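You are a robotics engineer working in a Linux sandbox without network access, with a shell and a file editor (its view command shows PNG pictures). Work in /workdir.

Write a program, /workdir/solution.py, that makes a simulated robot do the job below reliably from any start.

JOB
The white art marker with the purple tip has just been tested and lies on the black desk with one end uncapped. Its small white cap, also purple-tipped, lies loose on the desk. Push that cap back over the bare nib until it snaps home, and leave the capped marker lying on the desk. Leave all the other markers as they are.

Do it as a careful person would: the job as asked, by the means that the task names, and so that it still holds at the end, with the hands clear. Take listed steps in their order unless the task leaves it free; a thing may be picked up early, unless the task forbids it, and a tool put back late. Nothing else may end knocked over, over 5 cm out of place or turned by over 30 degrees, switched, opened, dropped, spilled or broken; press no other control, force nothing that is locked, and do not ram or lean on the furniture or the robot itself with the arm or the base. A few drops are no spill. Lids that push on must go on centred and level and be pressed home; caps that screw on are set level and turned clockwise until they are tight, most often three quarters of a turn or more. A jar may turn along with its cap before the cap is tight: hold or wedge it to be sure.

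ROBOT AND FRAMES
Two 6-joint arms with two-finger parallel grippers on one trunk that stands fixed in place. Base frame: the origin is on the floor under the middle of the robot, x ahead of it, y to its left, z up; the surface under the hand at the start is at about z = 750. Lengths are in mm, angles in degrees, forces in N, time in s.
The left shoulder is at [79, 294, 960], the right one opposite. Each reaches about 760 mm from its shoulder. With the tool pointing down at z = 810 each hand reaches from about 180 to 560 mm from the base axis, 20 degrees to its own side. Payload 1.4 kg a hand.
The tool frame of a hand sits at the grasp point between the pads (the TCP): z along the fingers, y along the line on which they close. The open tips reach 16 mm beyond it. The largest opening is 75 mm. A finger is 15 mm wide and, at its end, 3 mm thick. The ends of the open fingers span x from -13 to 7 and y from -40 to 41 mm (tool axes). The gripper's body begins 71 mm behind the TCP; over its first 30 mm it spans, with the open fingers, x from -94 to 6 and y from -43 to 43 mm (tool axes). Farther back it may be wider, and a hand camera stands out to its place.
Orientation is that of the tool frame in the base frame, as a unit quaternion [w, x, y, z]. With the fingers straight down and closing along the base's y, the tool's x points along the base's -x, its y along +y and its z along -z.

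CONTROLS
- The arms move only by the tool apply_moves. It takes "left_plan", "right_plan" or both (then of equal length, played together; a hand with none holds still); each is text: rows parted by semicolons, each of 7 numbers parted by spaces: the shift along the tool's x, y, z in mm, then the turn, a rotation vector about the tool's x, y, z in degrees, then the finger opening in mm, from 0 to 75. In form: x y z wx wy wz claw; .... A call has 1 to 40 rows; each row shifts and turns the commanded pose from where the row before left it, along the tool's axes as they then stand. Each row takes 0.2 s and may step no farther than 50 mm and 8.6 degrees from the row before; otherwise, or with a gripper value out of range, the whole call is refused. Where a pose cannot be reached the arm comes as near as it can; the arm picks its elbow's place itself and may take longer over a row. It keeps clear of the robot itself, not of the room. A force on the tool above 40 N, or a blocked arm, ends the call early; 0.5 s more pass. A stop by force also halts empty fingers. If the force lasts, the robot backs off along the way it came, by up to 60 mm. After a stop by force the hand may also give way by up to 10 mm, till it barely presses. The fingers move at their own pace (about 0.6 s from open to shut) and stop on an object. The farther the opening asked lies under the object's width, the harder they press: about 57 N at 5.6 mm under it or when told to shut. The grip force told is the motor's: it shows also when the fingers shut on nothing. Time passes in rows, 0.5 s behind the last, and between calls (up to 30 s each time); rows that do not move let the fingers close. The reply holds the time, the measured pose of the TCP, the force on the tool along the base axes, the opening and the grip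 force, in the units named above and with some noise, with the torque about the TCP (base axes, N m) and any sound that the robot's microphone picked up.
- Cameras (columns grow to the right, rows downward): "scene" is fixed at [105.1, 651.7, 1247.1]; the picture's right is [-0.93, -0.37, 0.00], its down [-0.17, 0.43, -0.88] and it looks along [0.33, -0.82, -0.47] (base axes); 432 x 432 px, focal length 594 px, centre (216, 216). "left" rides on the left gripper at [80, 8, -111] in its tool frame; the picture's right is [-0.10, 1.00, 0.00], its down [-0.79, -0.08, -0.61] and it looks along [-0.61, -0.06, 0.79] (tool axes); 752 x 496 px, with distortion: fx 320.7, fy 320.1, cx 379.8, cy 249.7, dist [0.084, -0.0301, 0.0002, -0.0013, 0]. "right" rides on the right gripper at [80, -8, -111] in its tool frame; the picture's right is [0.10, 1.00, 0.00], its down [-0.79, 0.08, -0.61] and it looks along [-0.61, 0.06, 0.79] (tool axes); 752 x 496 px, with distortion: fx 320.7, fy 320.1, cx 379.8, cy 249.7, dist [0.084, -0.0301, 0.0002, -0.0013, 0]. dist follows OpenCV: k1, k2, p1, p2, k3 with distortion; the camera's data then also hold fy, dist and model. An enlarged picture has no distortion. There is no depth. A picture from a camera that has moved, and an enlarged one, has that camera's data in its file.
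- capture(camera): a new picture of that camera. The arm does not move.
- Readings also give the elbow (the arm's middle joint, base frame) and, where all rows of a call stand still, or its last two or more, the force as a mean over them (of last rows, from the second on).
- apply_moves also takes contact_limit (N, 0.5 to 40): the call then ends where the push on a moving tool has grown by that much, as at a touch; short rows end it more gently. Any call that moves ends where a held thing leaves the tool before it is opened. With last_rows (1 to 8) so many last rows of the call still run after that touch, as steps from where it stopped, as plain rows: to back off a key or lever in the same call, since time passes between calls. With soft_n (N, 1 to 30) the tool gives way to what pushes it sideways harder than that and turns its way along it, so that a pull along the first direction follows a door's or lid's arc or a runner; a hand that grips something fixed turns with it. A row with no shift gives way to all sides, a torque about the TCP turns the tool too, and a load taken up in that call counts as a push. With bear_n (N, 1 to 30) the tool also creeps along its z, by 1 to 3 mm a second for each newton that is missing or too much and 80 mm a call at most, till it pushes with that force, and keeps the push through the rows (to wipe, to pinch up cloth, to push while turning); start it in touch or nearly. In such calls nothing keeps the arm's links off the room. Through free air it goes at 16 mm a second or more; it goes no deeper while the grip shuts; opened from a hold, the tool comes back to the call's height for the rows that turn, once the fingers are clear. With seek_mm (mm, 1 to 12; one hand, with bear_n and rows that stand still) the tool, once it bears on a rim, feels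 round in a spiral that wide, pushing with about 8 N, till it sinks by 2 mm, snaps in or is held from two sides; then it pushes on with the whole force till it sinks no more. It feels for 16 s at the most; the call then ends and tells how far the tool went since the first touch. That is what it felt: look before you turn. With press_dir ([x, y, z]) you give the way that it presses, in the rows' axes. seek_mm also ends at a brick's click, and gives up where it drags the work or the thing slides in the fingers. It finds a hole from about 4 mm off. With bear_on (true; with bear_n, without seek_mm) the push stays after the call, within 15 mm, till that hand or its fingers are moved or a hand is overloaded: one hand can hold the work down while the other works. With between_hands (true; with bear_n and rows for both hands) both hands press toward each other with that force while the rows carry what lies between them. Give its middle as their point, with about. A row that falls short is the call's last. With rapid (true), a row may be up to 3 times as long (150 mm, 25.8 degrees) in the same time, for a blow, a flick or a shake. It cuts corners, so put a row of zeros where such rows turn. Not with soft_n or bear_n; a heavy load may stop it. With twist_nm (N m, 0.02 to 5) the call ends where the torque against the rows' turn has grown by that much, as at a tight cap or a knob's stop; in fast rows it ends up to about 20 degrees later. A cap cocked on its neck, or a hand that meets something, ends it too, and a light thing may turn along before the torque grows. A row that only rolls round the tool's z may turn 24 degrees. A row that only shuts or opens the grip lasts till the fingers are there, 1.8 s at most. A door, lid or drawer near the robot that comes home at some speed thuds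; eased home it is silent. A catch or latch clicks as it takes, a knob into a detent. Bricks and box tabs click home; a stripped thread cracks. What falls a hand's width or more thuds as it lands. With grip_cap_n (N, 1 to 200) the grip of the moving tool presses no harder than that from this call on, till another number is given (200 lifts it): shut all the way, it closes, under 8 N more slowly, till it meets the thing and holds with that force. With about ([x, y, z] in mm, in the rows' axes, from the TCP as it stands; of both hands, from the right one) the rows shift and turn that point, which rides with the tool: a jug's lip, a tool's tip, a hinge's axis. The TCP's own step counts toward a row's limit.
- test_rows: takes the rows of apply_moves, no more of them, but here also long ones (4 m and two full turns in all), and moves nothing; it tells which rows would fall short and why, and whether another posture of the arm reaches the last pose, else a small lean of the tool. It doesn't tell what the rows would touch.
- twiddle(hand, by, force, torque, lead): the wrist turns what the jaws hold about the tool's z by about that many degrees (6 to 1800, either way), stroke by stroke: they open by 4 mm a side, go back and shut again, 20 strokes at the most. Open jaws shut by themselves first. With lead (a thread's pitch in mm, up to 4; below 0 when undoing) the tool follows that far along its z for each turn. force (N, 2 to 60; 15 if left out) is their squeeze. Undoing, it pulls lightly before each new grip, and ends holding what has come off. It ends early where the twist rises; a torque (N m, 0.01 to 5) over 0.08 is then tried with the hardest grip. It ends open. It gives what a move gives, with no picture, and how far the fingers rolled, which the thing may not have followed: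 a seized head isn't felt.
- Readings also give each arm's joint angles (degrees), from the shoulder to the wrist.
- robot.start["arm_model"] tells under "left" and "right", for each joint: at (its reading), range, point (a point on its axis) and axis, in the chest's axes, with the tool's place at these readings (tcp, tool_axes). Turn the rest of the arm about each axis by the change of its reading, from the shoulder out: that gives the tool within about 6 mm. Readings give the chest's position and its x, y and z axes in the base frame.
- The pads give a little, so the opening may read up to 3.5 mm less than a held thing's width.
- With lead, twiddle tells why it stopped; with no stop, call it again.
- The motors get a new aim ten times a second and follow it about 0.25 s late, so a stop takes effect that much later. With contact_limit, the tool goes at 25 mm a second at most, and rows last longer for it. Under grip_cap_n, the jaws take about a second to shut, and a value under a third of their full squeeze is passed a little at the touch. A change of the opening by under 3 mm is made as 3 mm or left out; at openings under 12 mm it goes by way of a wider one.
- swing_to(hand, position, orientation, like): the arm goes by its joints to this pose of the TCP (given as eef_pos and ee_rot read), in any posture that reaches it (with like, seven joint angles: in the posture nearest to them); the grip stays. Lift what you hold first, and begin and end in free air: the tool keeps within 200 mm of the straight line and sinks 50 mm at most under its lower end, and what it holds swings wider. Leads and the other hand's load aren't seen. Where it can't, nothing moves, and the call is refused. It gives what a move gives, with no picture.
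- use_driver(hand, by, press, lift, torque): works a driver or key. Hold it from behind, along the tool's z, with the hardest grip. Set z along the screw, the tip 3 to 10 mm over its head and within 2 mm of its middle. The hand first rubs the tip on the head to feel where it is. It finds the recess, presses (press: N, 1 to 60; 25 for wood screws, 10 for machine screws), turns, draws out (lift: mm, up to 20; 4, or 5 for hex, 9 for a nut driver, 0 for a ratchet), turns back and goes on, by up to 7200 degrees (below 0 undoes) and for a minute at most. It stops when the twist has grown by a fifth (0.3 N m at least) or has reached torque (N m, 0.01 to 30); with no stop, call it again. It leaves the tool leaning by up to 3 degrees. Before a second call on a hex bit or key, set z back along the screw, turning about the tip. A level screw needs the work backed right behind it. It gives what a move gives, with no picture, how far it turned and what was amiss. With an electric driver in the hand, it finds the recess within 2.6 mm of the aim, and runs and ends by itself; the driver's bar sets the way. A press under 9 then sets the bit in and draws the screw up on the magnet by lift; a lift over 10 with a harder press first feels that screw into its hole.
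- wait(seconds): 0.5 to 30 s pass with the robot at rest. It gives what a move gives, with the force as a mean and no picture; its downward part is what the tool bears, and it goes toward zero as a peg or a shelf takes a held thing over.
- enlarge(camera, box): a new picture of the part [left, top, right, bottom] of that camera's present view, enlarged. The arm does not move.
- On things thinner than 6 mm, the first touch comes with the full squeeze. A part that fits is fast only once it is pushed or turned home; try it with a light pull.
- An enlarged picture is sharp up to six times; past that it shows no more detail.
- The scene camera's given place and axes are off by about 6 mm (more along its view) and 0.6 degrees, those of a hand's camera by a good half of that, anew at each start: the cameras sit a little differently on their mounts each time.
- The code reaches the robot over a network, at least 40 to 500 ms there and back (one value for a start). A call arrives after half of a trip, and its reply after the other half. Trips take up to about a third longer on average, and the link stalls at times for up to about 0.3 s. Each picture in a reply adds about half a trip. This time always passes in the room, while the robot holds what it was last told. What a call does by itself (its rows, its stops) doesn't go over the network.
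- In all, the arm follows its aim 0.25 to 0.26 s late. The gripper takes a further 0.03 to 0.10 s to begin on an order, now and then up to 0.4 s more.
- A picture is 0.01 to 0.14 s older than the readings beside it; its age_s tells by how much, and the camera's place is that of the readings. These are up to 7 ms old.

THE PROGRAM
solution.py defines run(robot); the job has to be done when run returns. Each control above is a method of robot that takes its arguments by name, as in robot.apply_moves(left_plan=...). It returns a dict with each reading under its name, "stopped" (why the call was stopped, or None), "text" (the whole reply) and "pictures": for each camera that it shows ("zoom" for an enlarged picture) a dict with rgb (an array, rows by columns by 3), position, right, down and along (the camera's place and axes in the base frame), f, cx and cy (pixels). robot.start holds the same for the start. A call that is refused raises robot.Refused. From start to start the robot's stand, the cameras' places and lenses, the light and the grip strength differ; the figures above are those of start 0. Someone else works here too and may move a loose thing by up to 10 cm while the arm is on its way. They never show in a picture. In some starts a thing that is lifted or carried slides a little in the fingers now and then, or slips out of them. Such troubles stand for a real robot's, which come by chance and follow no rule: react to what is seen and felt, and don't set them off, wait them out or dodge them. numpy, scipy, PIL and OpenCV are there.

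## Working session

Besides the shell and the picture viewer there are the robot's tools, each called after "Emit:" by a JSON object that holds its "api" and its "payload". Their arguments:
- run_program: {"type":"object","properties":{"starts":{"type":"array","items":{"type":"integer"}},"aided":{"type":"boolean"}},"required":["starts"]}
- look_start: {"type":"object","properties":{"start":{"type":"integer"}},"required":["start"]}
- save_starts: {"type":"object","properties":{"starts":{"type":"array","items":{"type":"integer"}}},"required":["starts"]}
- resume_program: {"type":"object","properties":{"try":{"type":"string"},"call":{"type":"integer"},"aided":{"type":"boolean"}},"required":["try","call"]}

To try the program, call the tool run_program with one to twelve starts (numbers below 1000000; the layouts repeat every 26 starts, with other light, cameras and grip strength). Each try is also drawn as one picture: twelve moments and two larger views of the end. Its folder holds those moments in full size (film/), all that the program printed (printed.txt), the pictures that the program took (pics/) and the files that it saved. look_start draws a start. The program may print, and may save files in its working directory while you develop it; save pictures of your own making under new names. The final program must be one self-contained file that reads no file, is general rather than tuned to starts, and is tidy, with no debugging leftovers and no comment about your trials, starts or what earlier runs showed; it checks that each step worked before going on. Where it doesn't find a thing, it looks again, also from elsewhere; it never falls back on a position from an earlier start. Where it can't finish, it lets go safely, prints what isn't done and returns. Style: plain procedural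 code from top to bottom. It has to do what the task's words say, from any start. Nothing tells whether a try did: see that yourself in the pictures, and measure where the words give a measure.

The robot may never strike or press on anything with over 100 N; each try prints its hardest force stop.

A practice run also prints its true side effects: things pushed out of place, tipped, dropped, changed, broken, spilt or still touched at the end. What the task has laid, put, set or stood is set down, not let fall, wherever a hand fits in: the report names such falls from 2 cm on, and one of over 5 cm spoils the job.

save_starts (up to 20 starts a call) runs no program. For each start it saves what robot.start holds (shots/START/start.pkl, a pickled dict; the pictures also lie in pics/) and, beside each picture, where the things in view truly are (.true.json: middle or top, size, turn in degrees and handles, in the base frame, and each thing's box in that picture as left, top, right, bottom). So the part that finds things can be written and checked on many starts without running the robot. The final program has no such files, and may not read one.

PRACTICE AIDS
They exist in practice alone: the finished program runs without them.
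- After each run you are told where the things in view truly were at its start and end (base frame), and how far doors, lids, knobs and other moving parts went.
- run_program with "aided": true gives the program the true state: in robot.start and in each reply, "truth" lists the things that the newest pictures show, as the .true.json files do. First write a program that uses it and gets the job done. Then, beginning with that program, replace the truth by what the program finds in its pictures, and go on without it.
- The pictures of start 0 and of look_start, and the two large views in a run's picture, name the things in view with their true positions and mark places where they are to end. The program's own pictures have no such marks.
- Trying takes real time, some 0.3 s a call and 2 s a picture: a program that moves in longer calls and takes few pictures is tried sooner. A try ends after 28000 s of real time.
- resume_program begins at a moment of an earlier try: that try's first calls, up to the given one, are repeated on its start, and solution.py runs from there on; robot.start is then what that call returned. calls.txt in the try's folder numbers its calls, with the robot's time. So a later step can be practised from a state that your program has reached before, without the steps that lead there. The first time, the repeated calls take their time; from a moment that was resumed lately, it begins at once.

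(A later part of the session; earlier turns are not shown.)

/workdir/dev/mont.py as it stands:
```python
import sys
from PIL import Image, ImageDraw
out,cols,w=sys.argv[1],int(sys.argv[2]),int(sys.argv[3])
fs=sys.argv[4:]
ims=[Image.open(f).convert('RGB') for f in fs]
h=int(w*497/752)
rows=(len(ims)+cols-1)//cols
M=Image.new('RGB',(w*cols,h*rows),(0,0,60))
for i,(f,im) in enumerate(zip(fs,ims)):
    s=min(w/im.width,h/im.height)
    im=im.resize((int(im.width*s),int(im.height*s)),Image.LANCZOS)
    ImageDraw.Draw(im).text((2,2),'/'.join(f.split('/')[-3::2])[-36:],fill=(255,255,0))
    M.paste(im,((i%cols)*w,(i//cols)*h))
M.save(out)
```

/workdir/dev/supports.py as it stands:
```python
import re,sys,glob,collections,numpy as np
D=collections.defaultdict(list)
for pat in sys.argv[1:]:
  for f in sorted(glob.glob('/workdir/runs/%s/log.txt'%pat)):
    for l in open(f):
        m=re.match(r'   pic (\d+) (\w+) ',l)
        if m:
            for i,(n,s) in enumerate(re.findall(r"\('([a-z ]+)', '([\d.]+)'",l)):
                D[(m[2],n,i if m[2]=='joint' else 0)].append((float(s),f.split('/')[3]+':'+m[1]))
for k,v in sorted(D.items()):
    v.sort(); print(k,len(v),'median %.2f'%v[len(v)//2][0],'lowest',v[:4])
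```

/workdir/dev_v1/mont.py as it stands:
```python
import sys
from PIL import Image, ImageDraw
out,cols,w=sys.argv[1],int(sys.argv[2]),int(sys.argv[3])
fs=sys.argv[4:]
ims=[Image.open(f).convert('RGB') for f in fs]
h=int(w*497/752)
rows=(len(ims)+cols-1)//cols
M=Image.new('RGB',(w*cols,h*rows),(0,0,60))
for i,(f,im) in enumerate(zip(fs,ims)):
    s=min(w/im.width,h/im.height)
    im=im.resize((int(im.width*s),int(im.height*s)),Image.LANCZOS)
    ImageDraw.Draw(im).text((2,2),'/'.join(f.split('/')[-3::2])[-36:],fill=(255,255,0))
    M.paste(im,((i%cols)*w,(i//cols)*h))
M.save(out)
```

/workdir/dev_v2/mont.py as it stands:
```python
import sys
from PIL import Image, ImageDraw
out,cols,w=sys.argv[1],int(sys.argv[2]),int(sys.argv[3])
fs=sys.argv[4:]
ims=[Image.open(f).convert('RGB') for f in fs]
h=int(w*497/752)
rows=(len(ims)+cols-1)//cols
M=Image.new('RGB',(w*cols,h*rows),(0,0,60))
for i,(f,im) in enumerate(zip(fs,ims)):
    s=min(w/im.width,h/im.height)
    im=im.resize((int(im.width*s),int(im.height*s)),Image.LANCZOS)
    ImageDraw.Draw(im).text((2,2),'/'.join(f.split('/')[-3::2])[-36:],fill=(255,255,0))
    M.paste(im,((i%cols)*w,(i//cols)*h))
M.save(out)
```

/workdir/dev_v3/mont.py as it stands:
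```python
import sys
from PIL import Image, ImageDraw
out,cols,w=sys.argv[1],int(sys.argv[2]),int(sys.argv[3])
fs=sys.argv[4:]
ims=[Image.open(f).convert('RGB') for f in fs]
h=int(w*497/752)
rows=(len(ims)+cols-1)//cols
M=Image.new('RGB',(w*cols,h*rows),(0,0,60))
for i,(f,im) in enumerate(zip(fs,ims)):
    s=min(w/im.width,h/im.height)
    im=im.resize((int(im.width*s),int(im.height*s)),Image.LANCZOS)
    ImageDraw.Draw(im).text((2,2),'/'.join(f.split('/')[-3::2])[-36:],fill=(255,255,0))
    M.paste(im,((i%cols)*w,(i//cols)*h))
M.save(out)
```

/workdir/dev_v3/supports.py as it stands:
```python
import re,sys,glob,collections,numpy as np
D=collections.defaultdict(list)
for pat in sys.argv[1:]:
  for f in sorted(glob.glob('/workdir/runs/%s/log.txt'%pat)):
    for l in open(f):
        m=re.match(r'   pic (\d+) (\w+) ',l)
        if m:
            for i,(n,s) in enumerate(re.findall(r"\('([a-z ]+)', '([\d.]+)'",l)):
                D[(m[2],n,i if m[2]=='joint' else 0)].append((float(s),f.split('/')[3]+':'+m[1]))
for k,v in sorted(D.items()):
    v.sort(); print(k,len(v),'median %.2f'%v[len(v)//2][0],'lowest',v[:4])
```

Emit:
{"api": "run_program", "payload": {"starts": [12,13,15,16,18,19,20,21,22,23], "aided": true}}

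```text
start 12: the program ran to its end; ended at 197 s after 120 calls; force stops 0; side effects: none; picture: runs/011_start12/film.png
truly, at the start (base frame, mm): purple-tipped art marker middle [350.0, 130.0, 757.0], turned -90.0 degrees; fine end cap middle [330.0, 10.0, 765.0], turned -90.0 degrees; chisel end cap middle [290.0, 130.0, 757.0], turned 90.0 degrees; spare paper sheet middle [525.0, -151.0, 750.0], its own corners [[423.0, 0.0, 750.0], [418.0, -297.0, 750.0], [628.0, -301.0, 750.0], [633.0, -4.0, 750.0]], 100% lying open; paper sheet middle [528.0, -148.0, 750.0], its own corners [[423.0, 0.0, 750.0], [423.0, -297.0, 752.0], [633.0, -296.0, 752.0], [633.0, 1.0, 750.0]], 100% lying open; chisel end cap middle [650.0, -70.0, 757.0], turned 94.0 degrees; chisel end cap middle [650.0, -54.0, 757.0], turned 94.0 degrees; chisel end cap middle [651.0, -86.0, 757.0], turned 93.0 degrees; chisel end cap middle [650.0, -38.0, 757.0], turned 94.0 degrees; chisel end cap middle [651.0, -102.0, 757.0], turned 92.0 degrees; chisel end cap middle [651.0, -118.0, 757.0], turned 92.0 degrees; chisel end cap middle [649.0, -6.0, 757.0], turned 94.0 degrees; chisel end cap middle [654.0, -134.0, 757.0], turned 92.0 degrees; chisel end cap middle [651.0, -150.0, 757.0], turned 92.0 degrees; chisel end cap middle [653.0, -166.0, 757.0], turned 92.0 degrees; chisel end cap middle [652.0, -182.0, 757.0], turned 91.0 degrees
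truly, at the end (base frame, mm): purple-tipped art marker middle [347.0, 130.0, 757.0], turned -90.0 degrees; fine end cap middle [407.0, 129.0, 757.0], turned -90.0 degrees; chisel end cap middle [287.0, 130.0, 757.0], turned 90.0 degrees; front pen pot middle [530.0, -428.0, 807.0], turned -55.0 degrees; spare paper sheet middle [525.0, -151.0, 750.0], its own corners [[423.0, 0.0, 750.0], [418.0, -297.0, 750.0], [628.0, -301.0, 750.0], [633.0, -4.0, 750.0]], 100% lying open; paper sheet middle [528.0, -148.0, 750.0], its own corners [[423.0, 0.0, 750.0], [423.0, -297.0, 752.0], [633.0, -296.0, 752.0], [633.0, 1.0, 750.0]], 100% lying open; back pen pot middle [627.0, -408.0, 807.0], turned -70.0 degrees; chisel end cap middle [650.0, -246.0, 757.0], turned 91.0 degrees; chisel end cap middle [650.0, -230.0, 757.0], turned 91.0 degrees; chisel end cap middle [650.0, -214.0, 757.0], turned 91.0 degrees; chisel end cap middle [651.0, -198.0, 757.0], turned 91.0 degrees; small whiteboard middle [545.0, 562.0, 754.0], turned -87.0 degrees; chisel end cap middle [652.0, -182.0, 757.0], turned 91.0 degrees; chisel end cap middle [653.0, -166.0, 757.0], turned 92.0 degrees; chisel end cap middle [651.0, -150.0, 757.0], turned 92.0 degrees; red-capped Inkwold pocket-clip whiteboard marker middle [699.0, -279.0, 758.0], turned -89.0 degrees
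The cap is home and the marker lies on the desk.

start 13: the program ran to its end; ended at 211 s after 119 calls; force stops 0; side effects: none; picture: runs/011_start13/film.png
truly, at the start (base frame, mm): purple-tipped art marker middle [400.0, 80.0, 757.0], turned -90.0 degrees; fine end cap middle [380.0, -40.0, 765.0], turned -90.0 degrees; chisel end cap middle [340.0, 80.0, 757.0], turned 90.0 degrees; spare paper sheet middle [575.0, -201.0, 750.0], its own corners [[473.0, -50.0, 750.0], [468.0, -347.0, 750.0], [678.0, -351.0, 750.0], [683.0, -54.0, 750.0]], 100% lying open; paper sheet middle [578.0, -198.0, 750.0], its own corners [[473.0, -50.0, 750.0], [473.0, -347.0, 752.0], [683.0, -346.0, 752.0], [683.0, -49.0, 750.0]], 100% lying open; small whiteboard middle [595.0, 512.0, 754.0], turned -87.0 degrees; chisel end cap middle [700.0, -88.0, 757.0], turned 94.0 degrees; chisel end cap middle [700.0, -104.0, 757.0], turned 94.0 degrees; chisel end cap middle [700.0, -120.0, 757.0], turned 94.0 degrees; chisel end cap middle [699.0, -56.0, 757.0], turned 94.0 degrees; chisel end cap middle [701.0, -136.0, 757.0], turned 93.0 degrees; chisel end cap middle [701.0, -152.0, 757.0], turned 92.0 degrees; chisel end cap middle [701.0, -168.0, 757.0], turned 92.0 degrees; chisel end cap middle [704.0, -184.0, 757.0], turned 92.0 degrees; chisel end cap middle [701.0, -200.0, 757.0], turned 92.0 degrees; chisel end cap middle [702.0, -216.0, 757.0], turned 92.0 degrees
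truly, at the end (base frame, mm): purple-tipped art marker middle [396.0, 79.0, 757.0], turned -90.0 degrees; chisel end cap middle [336.0, 79.0, 757.0], turned 90.0 degrees; fine end cap middle [456.0, 79.0, 757.0], turned -90.0 degrees; spare paper sheet middle [575.0, -201.0, 750.0], its own corners [[473.0, -50.0, 750.0], [468.0, -347.0, 750.0], [678.0, -351.0, 750.0], [683.0, -54.0, 750.0]], 100% lying open; paper sheet middle [578.0, -198.0, 750.0], its own corners [[473.0, -50.0, 750.0], [473.0, -347.0, 752.0], [683.0, -346.0, 752.0], [683.0, -49.0, 750.0]], 100% lying open; front pen pot middle [580.0, -478.0, 807.0], turned -55.0 degrees; small whiteboard middle [595.0, 512.0, 754.0], turned -87.0 degrees; back pen pot middle [677.0, -458.0, 807.0], turned -70.0 degrees; chisel end cap middle [700.0, -296.0, 757.0], turned 91.0 degrees; chisel end cap middle [700.0, -280.0, 757.0], turned 91.0 degrees; chisel end cap middle [700.0, -264.0, 757.0], turned 91.0 degrees; chisel end cap middle [701.0, -248.0, 757.0], turned 91.0 degrees; chisel end cap middle [702.0, -232.0, 757.0], turned 91.0 degrees; red-capped Inkwold pocket-clip whiteboard marker middle [749.0, -329.0, 758.0], turned -89.0 degrees; blue-capped Inkwold pocket-clip whiteboard marker middle [754.0, -311.0, 758.0], turned -89.0 degrees; black-capped Inkwold pocket-clip whiteboard marker middle [754.0, -346.0, 758.0], turned -89.0 degrees
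The cap is home and the marker lies on the desk.

start 15: the program ran to its end; ended at 182 s after 124 calls; force stops 0; side effects: none; picture: runs/011_start15/film.png
truly, at the start (base frame, mm): purple-tipped art marker middle [400.0, 80.0, 757.0], turned -90.0 degrees; chisel end cap middle [340.0, 80.0, 757.0], turned 90.0 degrees; fine end cap middle [380.0, -40.0, 765.0], turned -90.0 degrees; spare paper sheet middle [575.0, -201.0, 750.0], its own corners [[473.0, -50.0, 750.0], [468.0, -347.0, 750.0], [678.0, -351.0, 750.0], [683.0, -54.0, 750.0]], 100% lying open; paper sheet middle [578.0, -198.0, 750.0], its own corners [[473.0, -50.0, 750.0], [473.0, -347.0, 752.0], [683.0, -346.0, 752.0], [683.0, -49.0, 750.0]], 100% lying open
truly, at the end (base frame, mm): purple-tipped art marker middle [400.0, 80.0, 757.0], turned -90.0 degrees; chisel end cap middle [340.0, 80.0, 757.0], turned 90.0 degrees; spare paper sheet middle [575.0, -201.0, 750.0], its own corners [[473.0, -50.0, 750.0], [468.0, -347.0, 750.0], [678.0, -351.0, 750.0], [683.0, -54.0, 750.0]], 100% lying open; fine end cap middle [460.0, 80.0, 757.0], turned -90.0 degrees; paper sheet middle [578.0, -198.0, 750.0], its own corners [[473.0, -50.0, 750.0], [473.0, -347.0, 752.0], [683.0, -346.0, 752.0], [683.0, -49.0, 750.0]], 100% lying open; front pen pot middle [580.0, -478.0, 807.0], turned -55.0 degrees; small whiteboard middle [595.0, 512.0, 754.0], turned -87.0 degrees; back pen pot middle [677.0, -458.0, 807.0], turned -70.0 degrees; chisel end cap middle [700.0, -296.0, 757.0], turned 91.0 degrees; chisel end cap middle [700.0, -280.0, 757.0], turned 91.0 degrees; chisel end cap middle [700.0, -264.0, 757.0], turned 91.0 degrees; marker cap middle [703.0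, -481.0, 868.0], turned -90.0 degrees; red-capped Inkwold pocket-clip whiteboard marker middle [749.0, -329.0, 758.0], turned -89.0 degrees; blue-capped Inkwold pocket-clip whiteboard marker middle [754.0, -311.0, 758.0], turned -89.0 degrees; black-capped Inkwold pocket-clip whiteboard marker middle [754.0, -346.0, 758.0], turned -89.0 degrees; pink-tipped art marker middle [760.0, -294.0, 757.0], turned -89.0 degrees
The cap is home and the marker lies on the desk.

start 16: the program ran to its end; ended at 238 s after 127 calls; force stops 0; side effects: none; picture: runs/011_start16/film.png
truly, at the start (base frame, mm): purple-tipped art marker middle [350.0, 80.0, 757.0], turned -90.0 degrees; chisel end cap middle [290.0, 80.0, 757.0], turned 90.0 degrees; fine end cap middle [330.0, -40.0, 765.0], turned -90.0 degrees; spare paper sheet middle [525.0, -201.0, 750.0], its own corners [[423.0, -50.0, 750.0], [418.0, -347.0, 750.0], [628.0, -351.0, 750.0], [633.0, -54.0, 750.0]], 100% lying open; paper sheet middle [528.0, -198.0, 750.0], its own corners [[423.0, -50.0, 750.0], [423.0, -347.0, 752.0], [633.0, -346.0, 752.0], [633.0, -49.0, 750.0]], 100% lying open; small whiteboard middle [545.0, 512.0, 754.0], turned -87.0 degrees; chisel end cap middle [651.0, -152.0, 757.0], turned 92.0 degrees; chisel end cap middle [651.0, -136.0, 757.0], turned 93.0 degrees; chisel end cap middle [651.0, -168.0, 757.0], turned 92.0 degrees; chisel end cap middle [650.0, -120.0, 757.0], turned 94.0 degrees; chisel end cap middle [650.0, -104.0, 757.0], turned 94.0 degrees; chisel end cap middle [651.0, -200.0, 757.0], turned 92.0 degrees; chisel end cap middle [650.0, -88.0, 757.0], turned 94.0 degrees; chisel end cap middle [654.0, -184.0, 757.0], turned 92.0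 degrees; chisel end cap middle [652.0, -216.0, 757.0], turned 92.0 degrees; chisel end cap middle [652.0, -232.0, 757.0], turned 91.0 degrees
truly, at the end (base frame, mm): purple-tipped art marker middle [348.0, 81.0, 757.0], turned -91.0 degrees; spare paper sheet middle [525.0, -201.0, 750.0], its own corners [[423.0, -50.0, 750.0], [418.0, -347.0, 750.0], [628.0, -351.0, 750.0], [633.0, -54.0, 750.0]], 100% lying open; paper sheet middle [528.0, -198.0, 750.0], its own corners [[423.0, -50.0, 750.0], [423.0, -347.0, 752.0], [633.0, -346.0, 752.0], [633.0, -49.0, 750.0]], 100% lying open; front pen pot middle [530.0, -478.0, 807.0], turned -55.0 degrees; chisel end cap middle [288.0, 82.0, 757.0], turned 89.0 degrees; fine end cap middle [408.0, 81.0, 757.0], turned -91.0 degrees; small whiteboard middle [545.0, 512.0, 754.0], turned -87.0 degrees; back pen pot middle [627.0, -458.0, 807.0], turned -70.0 degrees; chisel end cap middle [650.0, -296.0, 757.0], turned 91.0 degrees; chisel end cap middle [650.0, -280.0, 757.0], turned 91.0 degrees; chisel end cap middle [650.0, -264.0, 757.0], turned 91.0 degrees; chisel end cap middle [651.0, -248.0, 757.0], turned 91.0 degrees; red-capped Inkwold pocket-clip whiteboard marker middle [699.0, -329.0, 758.0], turned -89.0 degrees; blue-capped Inkwold pocket-clip whiteboard marker middle [704.0, -311.0, 758.0], turned -89.0 degrees; black-capped Inkwold pocket-clip whiteboard marker middle [704.0, -346.0, 758.0], turned -89.0 degrees; pink-tipped art marker middle [710.0, -294.0, 757.0], turned -89.0 degrees
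t=124 Trying again: the right camera does not show the cap and the nib clearly.
The cap is home and the marker lies on the desk.

start 18: the program ran to its end; ended at 184 s after 120 calls; force stops 0; side effects: none; picture: runs/011_start18/film.png
truly, at the start (base frame, mm): purple-tipped art marker middle [350.0, 80.0, 757.0], turned -90.0 degrees; chisel end cap middle [290.0, 80.0, 757.0], turned 90.0 degrees; fine end cap middle [330.0, -40.0, 765.0], turned -90.0 degrees; spare paper sheet middle [525.0, -201.0, 750.0], its own corners [[423.0, -50.0, 750.0], [418.0, -347.0, 750.0], [628.0, -351.0, 750.0], [633.0, -54.0, 750.0]], 100% lying open; paper sheet middle [528.0, -198.0, 750.0], its own corners [[423.0, -50.0, 750.0], [423.0, -347.0, 752.0], [633.0, -346.0, 752.0], [633.0, -49.0, 750.0]], 100% lying open; small whiteboard middle [545.0, 512.0, 754.0], turned -87.0 degrees; chisel end cap middle [651.0, -136.0, 757.0], turned 93.0 degrees; chisel end cap middle [651.0, -152.0, 757.0], turned 92.0 degrees; chisel end cap middle [650.0, -120.0, 757.0], turned 94.0 degrees; chisel end cap middle [651.0, -168.0, 757.0], turned 92.0 degrees; chisel end cap middle [650.0, -104.0, 757.0], turned 94.0 degrees; chisel end cap middle [650.0, -88.0, 757.0], turned 94.0 degrees; chisel end cap middle [651.0, -200.0, 757.0], turned 92.0 degrees; chisel end cap middle [654.0, -184.0, 757.0], turned 92.0 degrees; chisel end cap middle [652.0, -216.0, 757.0], turned 92.0 degrees; chisel end cap middle [649.0, -56.0, 757.0], turned 94.0 degrees
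truly, at the end (base frame, mm): purple-tipped art marker middle [347.0, 81.0, 757.0], turned -91.0 degrees; spare paper sheet middle [525.0, -201.0, 750.0], its own corners [[423.0, -50.0, 750.0], [418.0, -347.0, 750.0], [628.0, -351.0, 750.0], [633.0, -54.0, 750.0]], 100% lying open; paper sheet middle [528.0, -198.0, 750.0], its own corners [[423.0, -50.0, 750.0], [423.0, -347.0, 752.0], [633.0, -346.0, 752.0], [633.0, -49.0, 750.0]], 100% lying open; front pen pot middle [530.0, -478.0, 807.0], turned -55.0 degrees; fine end cap middle [408.0, 80.0, 757.0], turned -91.0 degrees; chisel end cap middle [288.0, 81.0, 757.0], turned 89.0 degrees; small whiteboard middle [545.0, 512.0, 754.0], turned -87.0 degrees; back pen pot middle [627.0, -458.0, 807.0], turned -70.0 degrees; chisel end cap middle [650.0, -296.0, 757.0], turned 91.0 degrees; navy-capped Dolmiska whiteboard marker middle [628.0, -473.0, 816.0], turned -90.0 degrees; chisel end cap middle [650.0, -280.0, 757.0], turned 91.0 degrees; chisel end cap middle [650.0, -264.0, 757.0], turned 91.0 degrees; chisel end cap middle [651.0, -248.0, 757.0], turned 91.0 degrees; chisel end cap middle [652.0, -232.0, 757.0], turned 91.0 degrees; chisel end cap middle [652.0, -216.0, 757.0], turned 92.0 degrees; chisel end cap middle [651.0, -200.0, 757.0], turned 92.0 degrees
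The cap is home and the marker lies on the desk.

start 19: the program ran to its end; ended at 217 s after 133 calls; force stops 0; side effects: none; picture: runs/011_start19/film.png
truly, at the start (base frame, mm): purple-tipped art marker middle [400.0, 80.0, 757.0], turned -90.0 degrees; fine end cap middle [380.0, -40.0, 765.0], turned -90.0 degrees; chisel end cap middle [340.0, 80.0, 757.0], turned 90.0 degrees; spare paper sheet middle [575.0, -201.0, 750.0], its own corners [[473.0, -50.0, 750.0], [468.0, -347.0, 750.0], [678.0, -351.0, 750.0], [683.0, -54.0, 750.0]], 100% lying open; paper sheet middle [578.0, -198.0, 750.0], its own corners [[473.0, -50.0, 750.0], [473.0, -347.0, 752.0], [683.0, -346.0, 752.0], [683.0, -49.0, 750.0]], 100% lying open; chisel end cap middle [700.0, -120.0, 757.0], turned 94.0 degrees; chisel end cap middle [700.0, -104.0, 757.0], turned 94.0 degrees; chisel end cap middle [701.0, -136.0, 757.0], turned 93.0 degrees; chisel end cap middle [700.0, -88.0, 757.0], turned 94.0 degrees; chisel end cap middle [701.0, -152.0, 757.0], turned 92.0 degrees; chisel end cap middle [701.0, -168.0, 757.0], turned 92.0 degrees; chisel end cap middle [699.0, -56.0, 757.0], turned 94.0 degrees; chisel end cap middle [701.0, -200.0, 757.0], turned 92.0 degrees; chisel end cap middle [704.0, -184.0, 757.0], turned 92.0 degrees; chisel end cap middle [702.0, -216.0, 757.0], turned 92.0 degrees
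truly, at the end (base frame, mm): purple-tipped art marker middle [398.0, 84.0, 757.0], turned -89.0 degrees; chisel end cap middle [338.0, 84.0, 757.0], turned 91.0 degrees; fine end cap middle [458.0, 85.0, 757.0], turned -89.0 degrees; spare paper sheet middle [575.0, -201.0, 750.0], its own corners [[473.0, -50.0, 750.0], [468.0, -347.0, 750.0], [678.0, -351.0, 750.0], [683.0, -54.0, 750.0]], 100% lying open; paper sheet middle [578.0, -198.0, 750.0], its own corners [[473.0, -50.0, 750.0], [473.0, -347.0, 752.0], [683.0, -346.0, 752.0], [683.0, -49.0, 750.0]], 100% lying open; front pen pot middle [580.0, -478.0, 807.0], turned -55.0 degrees; small whiteboard middle [595.0, 512.0, 754.0], turned -87.0 degrees; back pen pot middle [677.0, -458.0, 807.0], turned -70.0 degrees; chisel end cap middle [700.0, -296.0, 757.0], turned 91.0 degrees; chisel end cap middle [700.0, -280.0, 757.0], turned 91.0 degrees; chisel end cap middle [700.0, -264.0, 757.0], turned 91.0 degrees; chisel end cap middle [701.0, -248.0, 757.0], turned 91.0 degrees; chisel end cap middle [702.0, -232.0, 757.0], turned 91.0 degrees; chisel end cap middle [702.0, -216.0, 757.0], turned 92.0 degrees; chisel end cap middle [701.0, -200.0, 757.0], turned 92.0 degrees; chisel end cap middle [704.0, -184.0, 757.0], turned 92.0 degrees
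The cap is home and the marker lies on the desk.

start 20: the program ran to its end; ended at 194 s after 113 calls; force stops 0; side effects: none; picture: runs/011_start20/film.png
truly, at the start (base frame, mm): purple-tipped art marker middle [350.0, 80.0, 757.0], turned -90.0 degrees; fine end cap middle [330.0, -40.0, 765.0], turned -90.0 degrees; chisel end cap middle [290.0, 80.0, 757.0], turned 90.0 degrees; spare paper sheet middle [525.0, -201.0, 750.0], its own corners [[423.0, -50.0, 750.0], [418.0, -347.0, 750.0], [628.0, -351.0, 750.0], [633.0, -54.0, 750.0]], 100% lying open; paper sheet middle [528.0, -198.0, 750.0], its own corners [[423.0, -50.0, 750.0], [423.0, -347.0, 752.0], [633.0, -346.0, 752.0], [633.0, -49.0, 750.0]], 100% lying open; chisel end cap middle [650.0, -88.0, 757.0], turned 94.0 degrees; chisel end cap middle [650.0, -104.0, 757.0], turned 94.0 degrees; chisel end cap middle [650.0, -120.0, 757.0], turned 94.0 degrees; chisel end cap middle [649.0, -56.0, 757.0], turned 94.0 degrees; chisel end cap middle [651.0, -136.0, 757.0], turned 93.0 degrees; chisel end cap middle [651.0, -152.0, 757.0], turned 92.0 degrees; chisel end cap middle [651.0, -168.0, 757.0], turned 92.0 degrees; chisel end cap middle [654.0, -184.0, 757.0], turned 92.0 degrees; chisel end cap middle [651.0, -200.0, 757.0], turned 92.0 degrees; chisel end cap middle [652.0, -216.0, 757.0], turned 92.0 degrees; chisel end cap middle [652.0, -232.0, 757.0], turned 91.0 degrees
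truly, at the end (base frame, mm): purple-tipped art marker middle [351.0, 80.0, 757.0], turned -91.0 degrees; spare paper sheet middle [525.0, -201.0, 750.0], its own corners [[423.0, -50.0, 750.0], [418.0, -347.0, 750.0], [628.0, -351.0, 750.0], [633.0, -54.0, 750.0]], 100% lying open; paper sheet middle [528.0, -198.0, 750.0], its own corners [[423.0, -50.0, 750.0], [423.0, -347.0, 752.0], [633.0, -346.0, 752.0], [633.0, -49.0, 750.0]], 100% lying open; front pen pot middle [530.0, -478.0, 807.0], turned -55.0 degrees; chisel end cap middle [291.0, 80.0, 757.0], turned 89.0 degrees; fine end cap middle [411.0, 79.0, 757.0], turned -91.0 degrees; small whiteboard middle [545.0, 512.0, 754.0], turned -87.0 degrees; back pen pot middle [627.0, -458.0, 807.0], turned -70.0 degrees; chisel end cap middle [650.0, -296.0, 757.0], turned 91.0 degrees; chisel end cap middle [650.0, -280.0, 757.0], turned 91.0 degrees; chisel end cap middle [650.0, -264.0, 757.0], turned 91.0 degrees; chisel end cap middle [651.0, -248.0, 757.0], turned 91.0 degrees; chisel end cap middle [652.0, -232.0, 757.0], turned 91.0 degrees; red-capped Inkwold pocket-clip whiteboard marker middle [699.0, -329.0, 758.0], turned -89.0 degrees; blue-capped Inkwold pocket-clip whiteboard marker middle [704.0, -311.0, 758.0], turned -89.0 degrees; black-capped Inkwold pocket-clip whiteboard marker middle [704.0, -346.0, 758.0], turned -89.0 degrees
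The cap is home and the marker lies on the desk.

start 21: the program ran to its end; ended at 186 s after 130 calls; force stops 0; side effects: none; picture: runs/011_start21/film.png
truly, at the start (base frame, mm): purple-tipped art marker middle [400.0, 80.0, 757.0], turned -90.0 degrees; chisel end cap middle [340.0, 80.0, 757.0], turned 90.0 degrees; fine end cap middle [380.0, -40.0, 765.0], turned -90.0 degrees; spare paper sheet middle [575.0, -201.0, 750.0], its own corners [[473.0, -50.0, 750.0], [468.0, -347.0, 750.0], [678.0, -351.0, 750.0], [683.0, -54.0, 750.0]], 100% lying open; paper sheet middle [578.0, -198.0, 750.0], its own corners [[473.0, -50.0, 750.0], [473.0, -347.0, 752.0], [683.0, -346.0, 752.0], [683.0, -49.0, 750.0]], 100% lying open; small whiteboard middle [595.0, 512.0, 754.0], turned -87.0 degrees
truly, at the end (base frame, mm): purple-tipped art marker middle [400.0, 79.0, 757.0], turned -90.0 degrees; chisel end cap middle [340.0, 80.0, 757.0], turned 90.0 degrees; fine end cap middle [460.0, 79.0, 757.0], turned -90.0 degrees; spare paper sheet middle [575.0, -201.0, 750.0], its own corners [[473.0, -50.0, 750.0], [468.0, -347.0, 750.0], [678.0, -351.0, 750.0], [683.0, -54.0, 750.0]], 100% lying open; paper sheet middle [578.0, -198.0, 750.0], its own corners [[473.0, -50.0, 750.0], [473.0, -347.0, 752.0], [683.0, -346.0, 752.0], [683.0, -49.0, 750.0]], 100% lying open; front pen pot middle [580.0, -478.0, 807.0], turned -55.0 degrees; small whiteboard middle [595.0, 512.0, 754.0], turned -87.0 degrees; back pen pot middle [677.0, -458.0, 807.0], turned -70.0 degrees; navy-capped Dolmiska whiteboard marker middle [678.0, -473.0, 816.0], turned -90.0 degrees; chisel end cap middle [700.0, -296.0, 757.0], turned 91.0 degrees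; chisel end cap middle [700.0, -280.0, 757.0], turned 91.0 degrees; chisel end cap middle [700.0, -264.0, 757.0], turned 91.0 degrees; chisel end cap middle [701.0, -248.0, 757.0], turned 91.0 degrees; marker cap middle [703.0, -481.0, 868.0], turned -90.0 degrees; red-capped Inkwold pocket-clip whiteboard marker middle [749.0, -329.0, 758.0], turned -89.0 degrees; blue-capped Inkwold pocket-clip whiteboard marker middle [754.0, -311.0, 758.0], turned -89.0 degrees
The cap is home and the marker lies on the desk.

start 22: the program ran to its end; ended at 209 s after 120 calls; force stops 0; side effects: none; picture: runs/011_start22/film.png
truly, at the start (base frame, mm): purple-tipped art marker middle [350.0, 80.0, 757.0], turned -90.0 degrees; fine end cap middle [330.0, -40.0, 765.0], turned -90.0 degrees; chisel end cap middle [290.0, 80.0, 757.0], turned 90.0 degrees; spare paper sheet middle [525.0, -201.0, 750.0], its own corners [[423.0, -50.0, 750.0], [418.0, -347.0, 750.0], [628.0, -351.0, 750.0], [633.0, -54.0, 750.0]], 100% lying open; paper sheet middle [528.0, -198.0, 750.0], its own corners [[423.0, -50.0, 750.0], [423.0, -347.0, 752.0], [633.0, -346.0, 752.0], [633.0, -49.0, 750.0]], 100% lying open; chisel end cap middle [650.0, -88.0, 757.0], turned 94.0 degrees; chisel end cap middle [649.0, -56.0, 757.0], turned 94.0 degrees; chisel end cap middle [650.0, -104.0, 757.0], turned 94.0 degrees; chisel end cap middle [650.0, -120.0, 757.0], turned 94.0 degrees; chisel end cap middle [651.0, -136.0, 757.0], turned 93.0 degrees; chisel end cap middle [651.0, -152.0, 757.0], turned 92.0 degrees; chisel end cap middle [651.0, -168.0, 757.0], turned 92.0 degrees; chisel end cap middle [654.0, -184.0, 757.0], turned 92.0 degrees; chisel end cap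 middle [651.0, -200.0, 757.0], turned 92.0 degrees; chisel end cap middle [652.0, -216.0, 757.0], turned 92.0 degrees; chisel end cap middle [652.0, -232.0, 757.0], turned 91.0 degrees
truly, at the end (base frame, mm): purple-tipped art marker middle [354.0, 77.0, 757.0], turned -90.0 degrees; spare paper sheet middle [525.0, -201.0, 750.0], its own corners [[423.0, -50.0, 750.0], [418.0, -347.0, 750.0], [628.0, -351.0, 750.0], [633.0, -54.0, 750.0]], 100% lying open; paper sheet middle [528.0, -198.0, 750.0], its own corners [[423.0, -50.0, 750.0], [423.0, -347.0, 752.0], [633.0, -346.0, 752.0], [633.0, -49.0, 750.0]], 100% lying open; front pen pot middle [530.0, -478.0, 807.0], turned -55.0 degrees; chisel end cap middle [294.0, 77.0, 757.0], turned 90.0 degrees; fine end cap middle [414.0, 76.0, 757.0], turned -90.0 degrees; small whiteboard middle [545.0, 512.0, 754.0], turned -87.0 degrees; back pen pot middle [627.0, -458.0, 807.0], turned -70.0 degrees; chisel end cap middle [650.0, -296.0, 757.0], turned 91.0 degrees; chisel end cap middle [650.0, -280.0, 757.0], turned 91.0 degrees; chisel end cap middle [650.0, -264.0, 757.0], turned 91.0 degrees; chisel end cap middle [651.0, -248.0, 757.0], turned 91.0 degrees; chisel end cap middle [652.0, -232.0, 757.0], turned 91.0 degrees; marker cap middle [653.0, -481.0, 868.0], turned -90.0 degrees; red-capped Inkwold pocket-clip whiteboard marker middle [699.0, -329.0, 758.0], turned -89.0 degrees; blue-capped Inkwold pocket-clip whiteboard marker middle [704.0, -311.0, 758.0], turned -89.0 degrees
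The cap is home and the marker lies on the desk.

start 23: the program ran to its end; ended at 204 s after 139 calls; force stops 0; side effects: none; picture: runs/011_start23/film.png
truly, at the start (base frame, mm): purple-tipped art marker middle [350.0, 80.0, 757.0], turned -90.0 degrees; chisel end cap middle [290.0, 80.0, 757.0], turned 90.0 degrees; fine end cap middle [330.0, -40.0, 765.0], turned -90.0 degrees; spare paper sheet middle [525.0, -201.0, 750.0], its own corners [[423.0, -50.0, 750.0], [418.0, -347.0, 750.0], [628.0, -351.0, 750.0], [633.0, -54.0, 750.0]], 100% lying open; paper sheet middle [528.0, -198.0, 750.0], its own corners [[423.0, -50.0, 750.0], [423.0, -347.0, 752.0], [633.0, -346.0, 752.0], [633.0, -49.0, 750.0]], 100% lying open; chisel end cap middle [649.0, -56.0, 757.0], turned 94.0 degrees; black-capped Inkwold whiteboard marker middle [696.0, -17.0, 758.0], turned -86.0 degrees; chisel end cap middle [650.0, -88.0, 757.0], turned 94.0 degrees; navy-capped Dolmiska whiteboard marker middle [698.0, -35.0, 758.0], turned -86.0 degrees; chisel end cap middle [650.0, -104.0, 757.0], turned 94.0 degrees; chisel end cap middle [650.0, -120.0, 757.0], turned 94.0 degrees; small whiteboard middle [545.0, 512.0, 754.0], turned -87.0 degrees; grey-tipped art marker middle [709.0, -51.0, 757.0], turned -86.0 degrees
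truly, at the end (base frame, mm): purple-tipped art marker middle [350.0, 76.0, 757.0], turned -90.0 degrees; spare paper sheet middle [525.0, -201.0, 750.0], its own corners [[423.0, -50.0, 750.0], [418.0, -347.0, 750.0], [628.0, -351.0, 750.0], [633.0, -54.0, 750.0]], 100% lying open; paper sheet middle [528.0, -198.0, 750.0], its own corners [[423.0, -50.0, 750.0], [423.0, -347.0, 752.0], [633.0, -346.0, 752.0], [633.0, -49.0, 750.0]], 100% lying open; front pen pot middle [530.0, -478.0, 807.0], turned -55.0 degrees; fine end cap middle [410.0, 76.0, 757.0], turned -90.0 degrees; chisel end cap middle [290.0, 77.0, 757.0], turned 90.0 degrees; small whiteboard middle [545.0, 512.0, 754.0], turned -87.0 degrees; back pen pot middle [627.0, -458.0, 807.0], turned -70.0 degrees; chisel end cap middle [650.0, -296.0, 757.0], turned 91.0 degrees; navy-capped Dolmiska whiteboard marker middle [628.0, -473.0, 816.0], turned -90.0 degrees; chisel end cap middle [650.0, -280.0, 757.0], turned 91.0 degrees; chisel end cap middle [650.0, -264.0, 757.0], turned 91.0 degrees; chisel end cap middle [651.0, -248.0, 757.0], turned 91.0 degrees; chisel end cap middle [652.0, -232.0, 757.0], turned 91.0 degrees; chisel end cap middle [652.0, -216.0, 757.0], turned 92.0 degrees; chisel end cap middle [651.0, -200.0, 757.0], turned 92.0 degrees
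The cap is home and the marker lies on the desk.
```

```bash
cd /workdir; python3 dev/supports.py '011_*'; grep -v "^      J\|truth" runs/011_start16/log.txt | grep -n "JOINT\|SETBACK\|joint\|held" | cut -c1-260; echo; for d in runs/011_*; do echo $d $(grep -o "shift [0-9.]*" $d/log.txt | awk '{printf "%s ", $2}'); done
```

```text
('check', 'cap', 0) 10 median 0.89 lowest [(0.8, '011_start12:35'), (0.82, '011_start18:36'), (0.85, '011_start13:36'), (0.86, '011_start23:46')]
('close', 'cap', 0) 59 median 0.95 lowest [(0.74, '011_start18:17'), (0.76, '011_start18:19'), (0.8, '011_start18:18'), (0.84, '011_start15:19')]
('close', 'capped marker', 0) 43 median 0.86 lowest [(0.76, '011_start23:48'), (0.8, '011_start12:42'), (0.8, '011_start15:40'), (0.81, '011_start12:37')]
('close', 'marker', 0) 78 median 0.84 lowest [(0.69, '011_start13:5'), (0.71, '011_start12:4'), (0.71, '011_start13:3'), (0.71, '011_start13:4')]
('inhand', 'cap', 0) 21 median 0.79 lowest [(0.68, '011_start12:21'), (0.71, '011_start22:20'), (0.72, '011_start12:19'), (0.72, '011_start18:20')]
('inhand', 'capped marker', 0) 40 median 0.79 lowest [(0.6, '011_start18:35'), (0.6, '011_start18:37'), (0.7, '011_start12:34'), (0.72, '011_start15:37')]
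('inhand', 'marker', 0) 41 median 0.75 lowest [(0.62, '011_start18:11'), (0.62, '011_start23:8'), (0.65, '011_start13:7'), (0.67, '011_start13:8')]
('joint', 'cap', 0) 81 median 0.80 lowest [(0.66, '011_start12:22'), (0.66, '011_start12:32'), (0.67, '011_start12:23'), (0.68, '011_start12:26')]
('joint', 'cap', 1) 60 median 0.96 lowest [(0.72, '011_start18:32'), (0.74, '011_start18:34'), (0.75, '011_start21:36'), (0.75, '011_start21:38')]
('joint', 'marker', 0) 60 median 0.86 lowest [(0.64, '011_start19:40'), (0.74, '011_start19:38'), (0.75, '011_start19:34'), (0.75, '011_start19:36')]
('joint', 'marker', 1) 81 median 0.81 lowest [(0.4, '011_start16:21'), (0.65, '011_start19:31'), (0.66, '011_start15:35'), (0.66, '011_start22:27')]
('survey', 'cap', 0) 21 median 0.89 lowest [(0.56, '011_start23:1'), (0.57, '011_start18:12'), (0.71, '011_start16:12'), (0.76, '011_start22:12')]
('survey', 'marker', 0) 10 median 0.81 lowest [(0.56, '011_start23:1'), (0.64, '011_start12:1'), (0.76, '011_start13:1'), (0.79, '011_start15:1')]
20:   held left [-87.09   0.    13.13] [-1.    0.    0.04] lean -87.5
50:   held left [43.44  0.    8.03] [ 1.   -0.   -0.06] lean 93.5
71:   held right [ 5.49 -0.   25.32] [ 0.31 -0.    0.95] lean 18.3
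73:   held right [ 4.05  0.02 24.45] [0.31 0.   0.95] lean 17.9 shift 1.7
81:   pic 21 joint [('cap', '0.75', [379.3, 101.4, 857.9], [-0.16, 0.9, -0.4]), ('marker', '0.40', [367.8, 152.6, 840.9], [0.04, -0.91, 0.42])]
82:SETBACK the right camera does not show the cap and the nib clearly
92:   pic 24 joint [('cap', '0.74', [389.7, 71.3, 857.0], [-0.16, 0.9, -0.4]), ('marker', '0.85', [382.0, 121.6, 835.8], [0.13, -0.95, 0.28])]
93:JOINT gap 54.80 lat [0.81 1.81 5.71] tilt [4.06 2.27 5.82] skew [-16.35  11.11   6.9 ]
95:   pic 25 joint [('cap', '0.79', [384.8, 103.0, 842.3], [-0.1, 0.95, -0.31]), ('marker', '0.85', [374.3, 117.6, 841.4], [0.03, -0.94, 0.34])]
96:JOINT gap 14.34 lat [10.04 -1.11 -4.04] tilt [-0.02 -0.01 -0.03] skew [-24.03   7.33  12.3 ]
98:   pic 26 joint [('cap', '0.77', [375.1, 106.0, 845.3], [-0.09, 0.95, -0.31]), ('marker', '0.86', [378.9, 121.3, 840.5], [0.15, -0.95, 0.29])]
99:   pic 27 joint [('marker', '0.85', [399.0, 109.7, 828.8], [0.15, -0.9, 0.42]), ('cap', '1.00', [399.4, 97.2, 831.2], [-0.24, 0.89, -0.38])]
100:JOINT gap 11.89 lat [-1.3  -0.84 -2.11] tilt [ 4.65 -0.08 -2.62] skew [-23.53   7.81  15.96]
102:   pic 28 joint [('cap', '0.78', [375.0, 113.9, 844.6], [-0.01, 0.94, -0.35]), ('marker', '0.81', [373.9, 119.6, 845.9], [0.02, -0.94, 0.34])]
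103:   pic 29 joint [('marker', '0.85', [399.0, 109.7, 828.8], [0.15, -0.9, 0.42]), ('cap', '1.00', [398.5, 103.3, 828.4], [-0.15, 0.9, -0.41])]
104:JOINT gap 6.21 lat [-1.   -0.72 -1.92] tilt [0.2  0.1  0.27] skew [-22.64   9.88  15.72]
106:   pic 30 joint [('cap', '0.78', [375.6, 116.9, 846.4], [-0.01, 0.94, -0.35]), ('marker', '0.67', [374.3, 119.6, 844.7], [0.02, -0.94, 0.34])]
107:   pic 31 joint [('marker', '0.90', [399.0, 109.7, 828.9], [0.15, -0.9, 0.42]), ('cap', '1.00', [399.3, 106.7, 830.4], [-0.15, 0.9, -0.41])]
108:JOINT gap 3.92 lat [0.1  0.41 1.14] tilt [-0.08 -0.02 -0.06] skew [-23.21   9.43  15.07]
110:   pic 32 joint [('cap', '0.78', [375.9, 124.7, 842.1], [-0.01, 0.94, -0.35]), ('marker', '0.74', [373.2, 118.6, 845.2], [0.02, -0.94, 0.34])]
111:   pic 33 joint [('marker', '0.85', [399.2, 109.4, 828.9], [0.15, -0.9, 0.42]), ('cap', '1.00', [399.1, 113.8, 826.1], [-0.15, 0.9, -0.41])]
112:JOINT gap -4.81 lat [0.94 0.04 0.04] tilt [-0.18 -0.01 -0.01] skew [-23.56   9.5   15.12]
114:   pic 34 joint [('cap', '0.79', [374.5, 130.1, 839.9], [-0.01, 0.94, -0.35]), ('marker', '0.71', [372.1, 118.0, 845.9], [0.02, -0.94, 0.34])]
115:   pic 35 joint [('marker', '0.85', [399.2, 109.4, 829.0], [0.15, -0.9, 0.42]), ('cap', '0.89', [397.6, 119.1, 823.5], [-0.14, 0.9, -0.42])]
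116:JOINT gap -10.91 lat [ 0.22 -0.09 -0.25] tilt [-0.57  0.06  0.19] skew [-23.8    9.5   15.22]
118:   pic 36 joint [('cap', '0.69', [374.0, 137.0, 838.5], [-0.01, 0.94, -0.35]), ('marker', '0.69', [371.6, 118.1, 846.1], [0.02, -0.94, 0.34])]
119:   pic 37 joint [('marker', '0.81', [399.5, 109.4, 829.2], [0.15, -0.89, 0.42]), ('cap', '0.83', [396.5, 125.5, 821.7], [-0.14, 0.9, -0.42])]
120:JOINT gap -17.61 lat [-0.05  0.22  0.61] tilt [-0.6   0.06  0.19] skew [-24.31   9.63  15.23]
135:   held left [51.21  0.49  7.53] [ 1.    0.01 -0.06] lean 93.5 shift 1.3
164:   held left [-81.56   0.     6.87] [-1.    0.   -0.04] lean -92.0

runs/011_start12 1.7 4.3
runs/011_start13 3.0 2.2
runs/011_start15 1.3 8.1 1.4
runs/011_start16 1.7 1.3
runs/011_start18 1.2
runs/011_start19 6.7 1.3 1.4
runs/011_start20 1.7
runs/011_start21 2.4 3.7
runs/011_start22 1.4
runs/011_start23 2.9 6.4 1.5
```

```bash
cd /workdir; python3 dev/mont.py /tmp/m.png 2 700 runs/011_start16/ov_02[1456]*.jpg; grep -v "^      J\|truth" runs/011_start15/log.txt | grep -B6 -A3 "shift 8.1" | cut -c1-220;  grep -v "^      J\|truth" runs/011_start19/log.txt | grep -B6 -A3 "shift 6.7" | cut -c1-220; grep -v "^      J\|truth" runs/011_start23/log.txt | grep -B6 -A3 "shift 6.4" | cut -c1-220
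```

```text
JOINT gap -3.59 lat [ 0.8  -0.25 -0.78] tilt [-0.04  0.19  0.45] skew [-0.75 12.09 -0.26]
t=113.5 right rows 2 at [395.4 138.3 833. ] cmd-off [ 2.22  3.06 -2.91] op 13.4/55 F [-2.5, -3.1, 2.2]
   pic 33 joint [('cap', '0.91', [388.1, 163.0, 824.0], [-0.13, 0.92, -0.37]), ('marker', '0.69', [386.2, 151.0, 830.7], [0.08, -0.92, 0.4])]
   pic 34 joint [('marker', '0.84', [389.2, 141.4, 828.9], [0.16, -0.9, 0.41]), ('cap', '0.85', [388.4, 151.0, 824.2], [-0.16, 0.9, -0.41])]
JOINT gap -10.98 lat [ 0.84 -0.08 -0.35] tilt [0.1  0.08 0.16] skew [-1.4  11.79  0.33]
t=114.7 right rows 2 at [393.1 145.1 830.9] cmd-off [ 3.15  2.56 -3.2 ] op 13.4/55 F [-2.3, -3.8, 1.8]
   held right [15.96  0.03 23.02] [ 0.51 -0.    0.86] lean 30.9 shift 8.1
   pic 35 joint [('cap', '0.94', [383.9, 171.4, 822.2], [-0.25, 0.92, -0.3]), ('marker', '0.66', [386.6, 151.4, 830.8], [0.13, -0.92, 0.37])]
   pic 36 joint [('marker', '0.78', [389.2, 141.4, 828.9], [0.16, -0.9, 0.41]), ('cap', '0.77', [386.1, 160.0, 820.6], [-0.16, 0.9, -0.41])]
JOINT gap -21.29 lat [-0.03 -0.14 -0.33] tilt [-0.26 -0.17 -0.32] skew [-3.22 10.51  2.55]
t=128.8 right rows 1 at [383.5 127.  854.4] cmd-off [ 1.79  3.4  10.49] op 13.7/51 F [-1.1, 0.3, -2.2]
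   pic 31 joint [('cap', '0.88', [378.8, 149.5, 848.7], [-0.13, 0.93, -0.35]), ('marker', '0.65', [378.8, 152.7, 848.4], [0.16, -0.93, 0.33])]
   pic 32 joint [('marker', '0.82', [390.3, 140.8, 831.4], [0.15, -0.9, 0.41]), ('cap', '1.00', [390.7, 137.2, 833.1], [-0.15, 0.9, -0.41])]
JOINT gap 3.44 lat [-0.42 -0.35 -0.78] tilt [ 0.1  -0.02 -0.11] skew [-12.64  13.5   14.91]
t=130.8 right rows 2 at [382.  134.7 855.2] cmd-off [ 0.28  1.73 -4.65] op 13.7/51 F [-4.6, -3.5, 0.9]
t=131.7 right rows 1 at [384.  133.6 852.9] cmd-off [ 1.5   0.18 -4.01] op 13.7/50 F [-2.2, -1.3, 1.4]
   held right [11.36  0.04 23.71] [ 0.41 -0.    0.91] lean 24.0 shift 6.7
   pic 33 joint [('cap', '0.92', [377.8, 157.9, 846.9], [-0.23, 0.93, -0.29]), ('marker', '0.84', [378.0, 149.9, 848.7], [0.12, -0.93, 0.35])]
   pic 34 joint [('marker', '0.75', [390.3, 140.6, 831.5], [0.15, -0.9, 0.41]), ('cap', '1.00', [390.3, 144.7, 832.2], [-0.15, 0.9, -0.41])]
JOINT gap -5.20 lat [0.23 0.47 1.18] tilt [ 0.03 -0.09 -0.25] skew [-12.63  12.33  14.61]
t=123.7 right rows 3 at [392.1 126.8 826.7] cmd-off [ 0.57  1.49 -2.76] op 13.3/58 F [-1.2, -3.4, 2.6]
t=124.5 right rows 1 at [389.2 125.6 824.4] cmd-off [-2.38 -0.14 -4.6 ] op 13.3/59 F [1.6, 0.6, 2.7]
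   pic 33 joint [('cap', '0.79', [387.7, 149.4, 812.5], [-0.12, 0.91, -0.4]), ('marker', '0.69', [387.3, 145.3, 817.4], [0.1, -0.9, 0.42])]
   pic 34 joint [('marker', '0.88', [388.2, 140.5, 820.9], [0.16, -0.9, 0.42]), ('cap', '1.00', [386.5, 144.2, 817.1], [-0.16, 0.9, -0.41])]
JOINT gap -4.64 lat [-0.82 -0.79 -1.54] tilt [-0.26 -0.06 -0.07] skew [-0.85  6.28 -5.16]
t=125.8 right rows 1 at [389.2 125.9 825.6] cmd-off [ 2.9   3.96 10.5 ] op 13.3/59 F [2.6, 2.6, -4.1]
   held right [12.55  0.05 25.62] [0.5  0.   0.87] lean 29.9 shift 6.4
   pic 35 joint [('cap', '0.86', [385.3, 150.9, 814.5], [-0.21, 0.91, -0.35]), ('marker', '0.75', [386.1, 144.7, 819.6], [0.09, -0.9, 0.42])]
   pic 36 joint [('marker', '0.88', [388.2, 140.4, 820.8], [0.16, -0.9, 0.41]), ('cap', '1.00', [386.2, 144.4, 817.6], [-0.16, 0.9, -0.41])]
JOINT gap -5.86 lat [-1.23 -0.7  -1.26] tilt [-0.18 -0.15 -0.29] skew [-2.93  6.94 -2.91]
```

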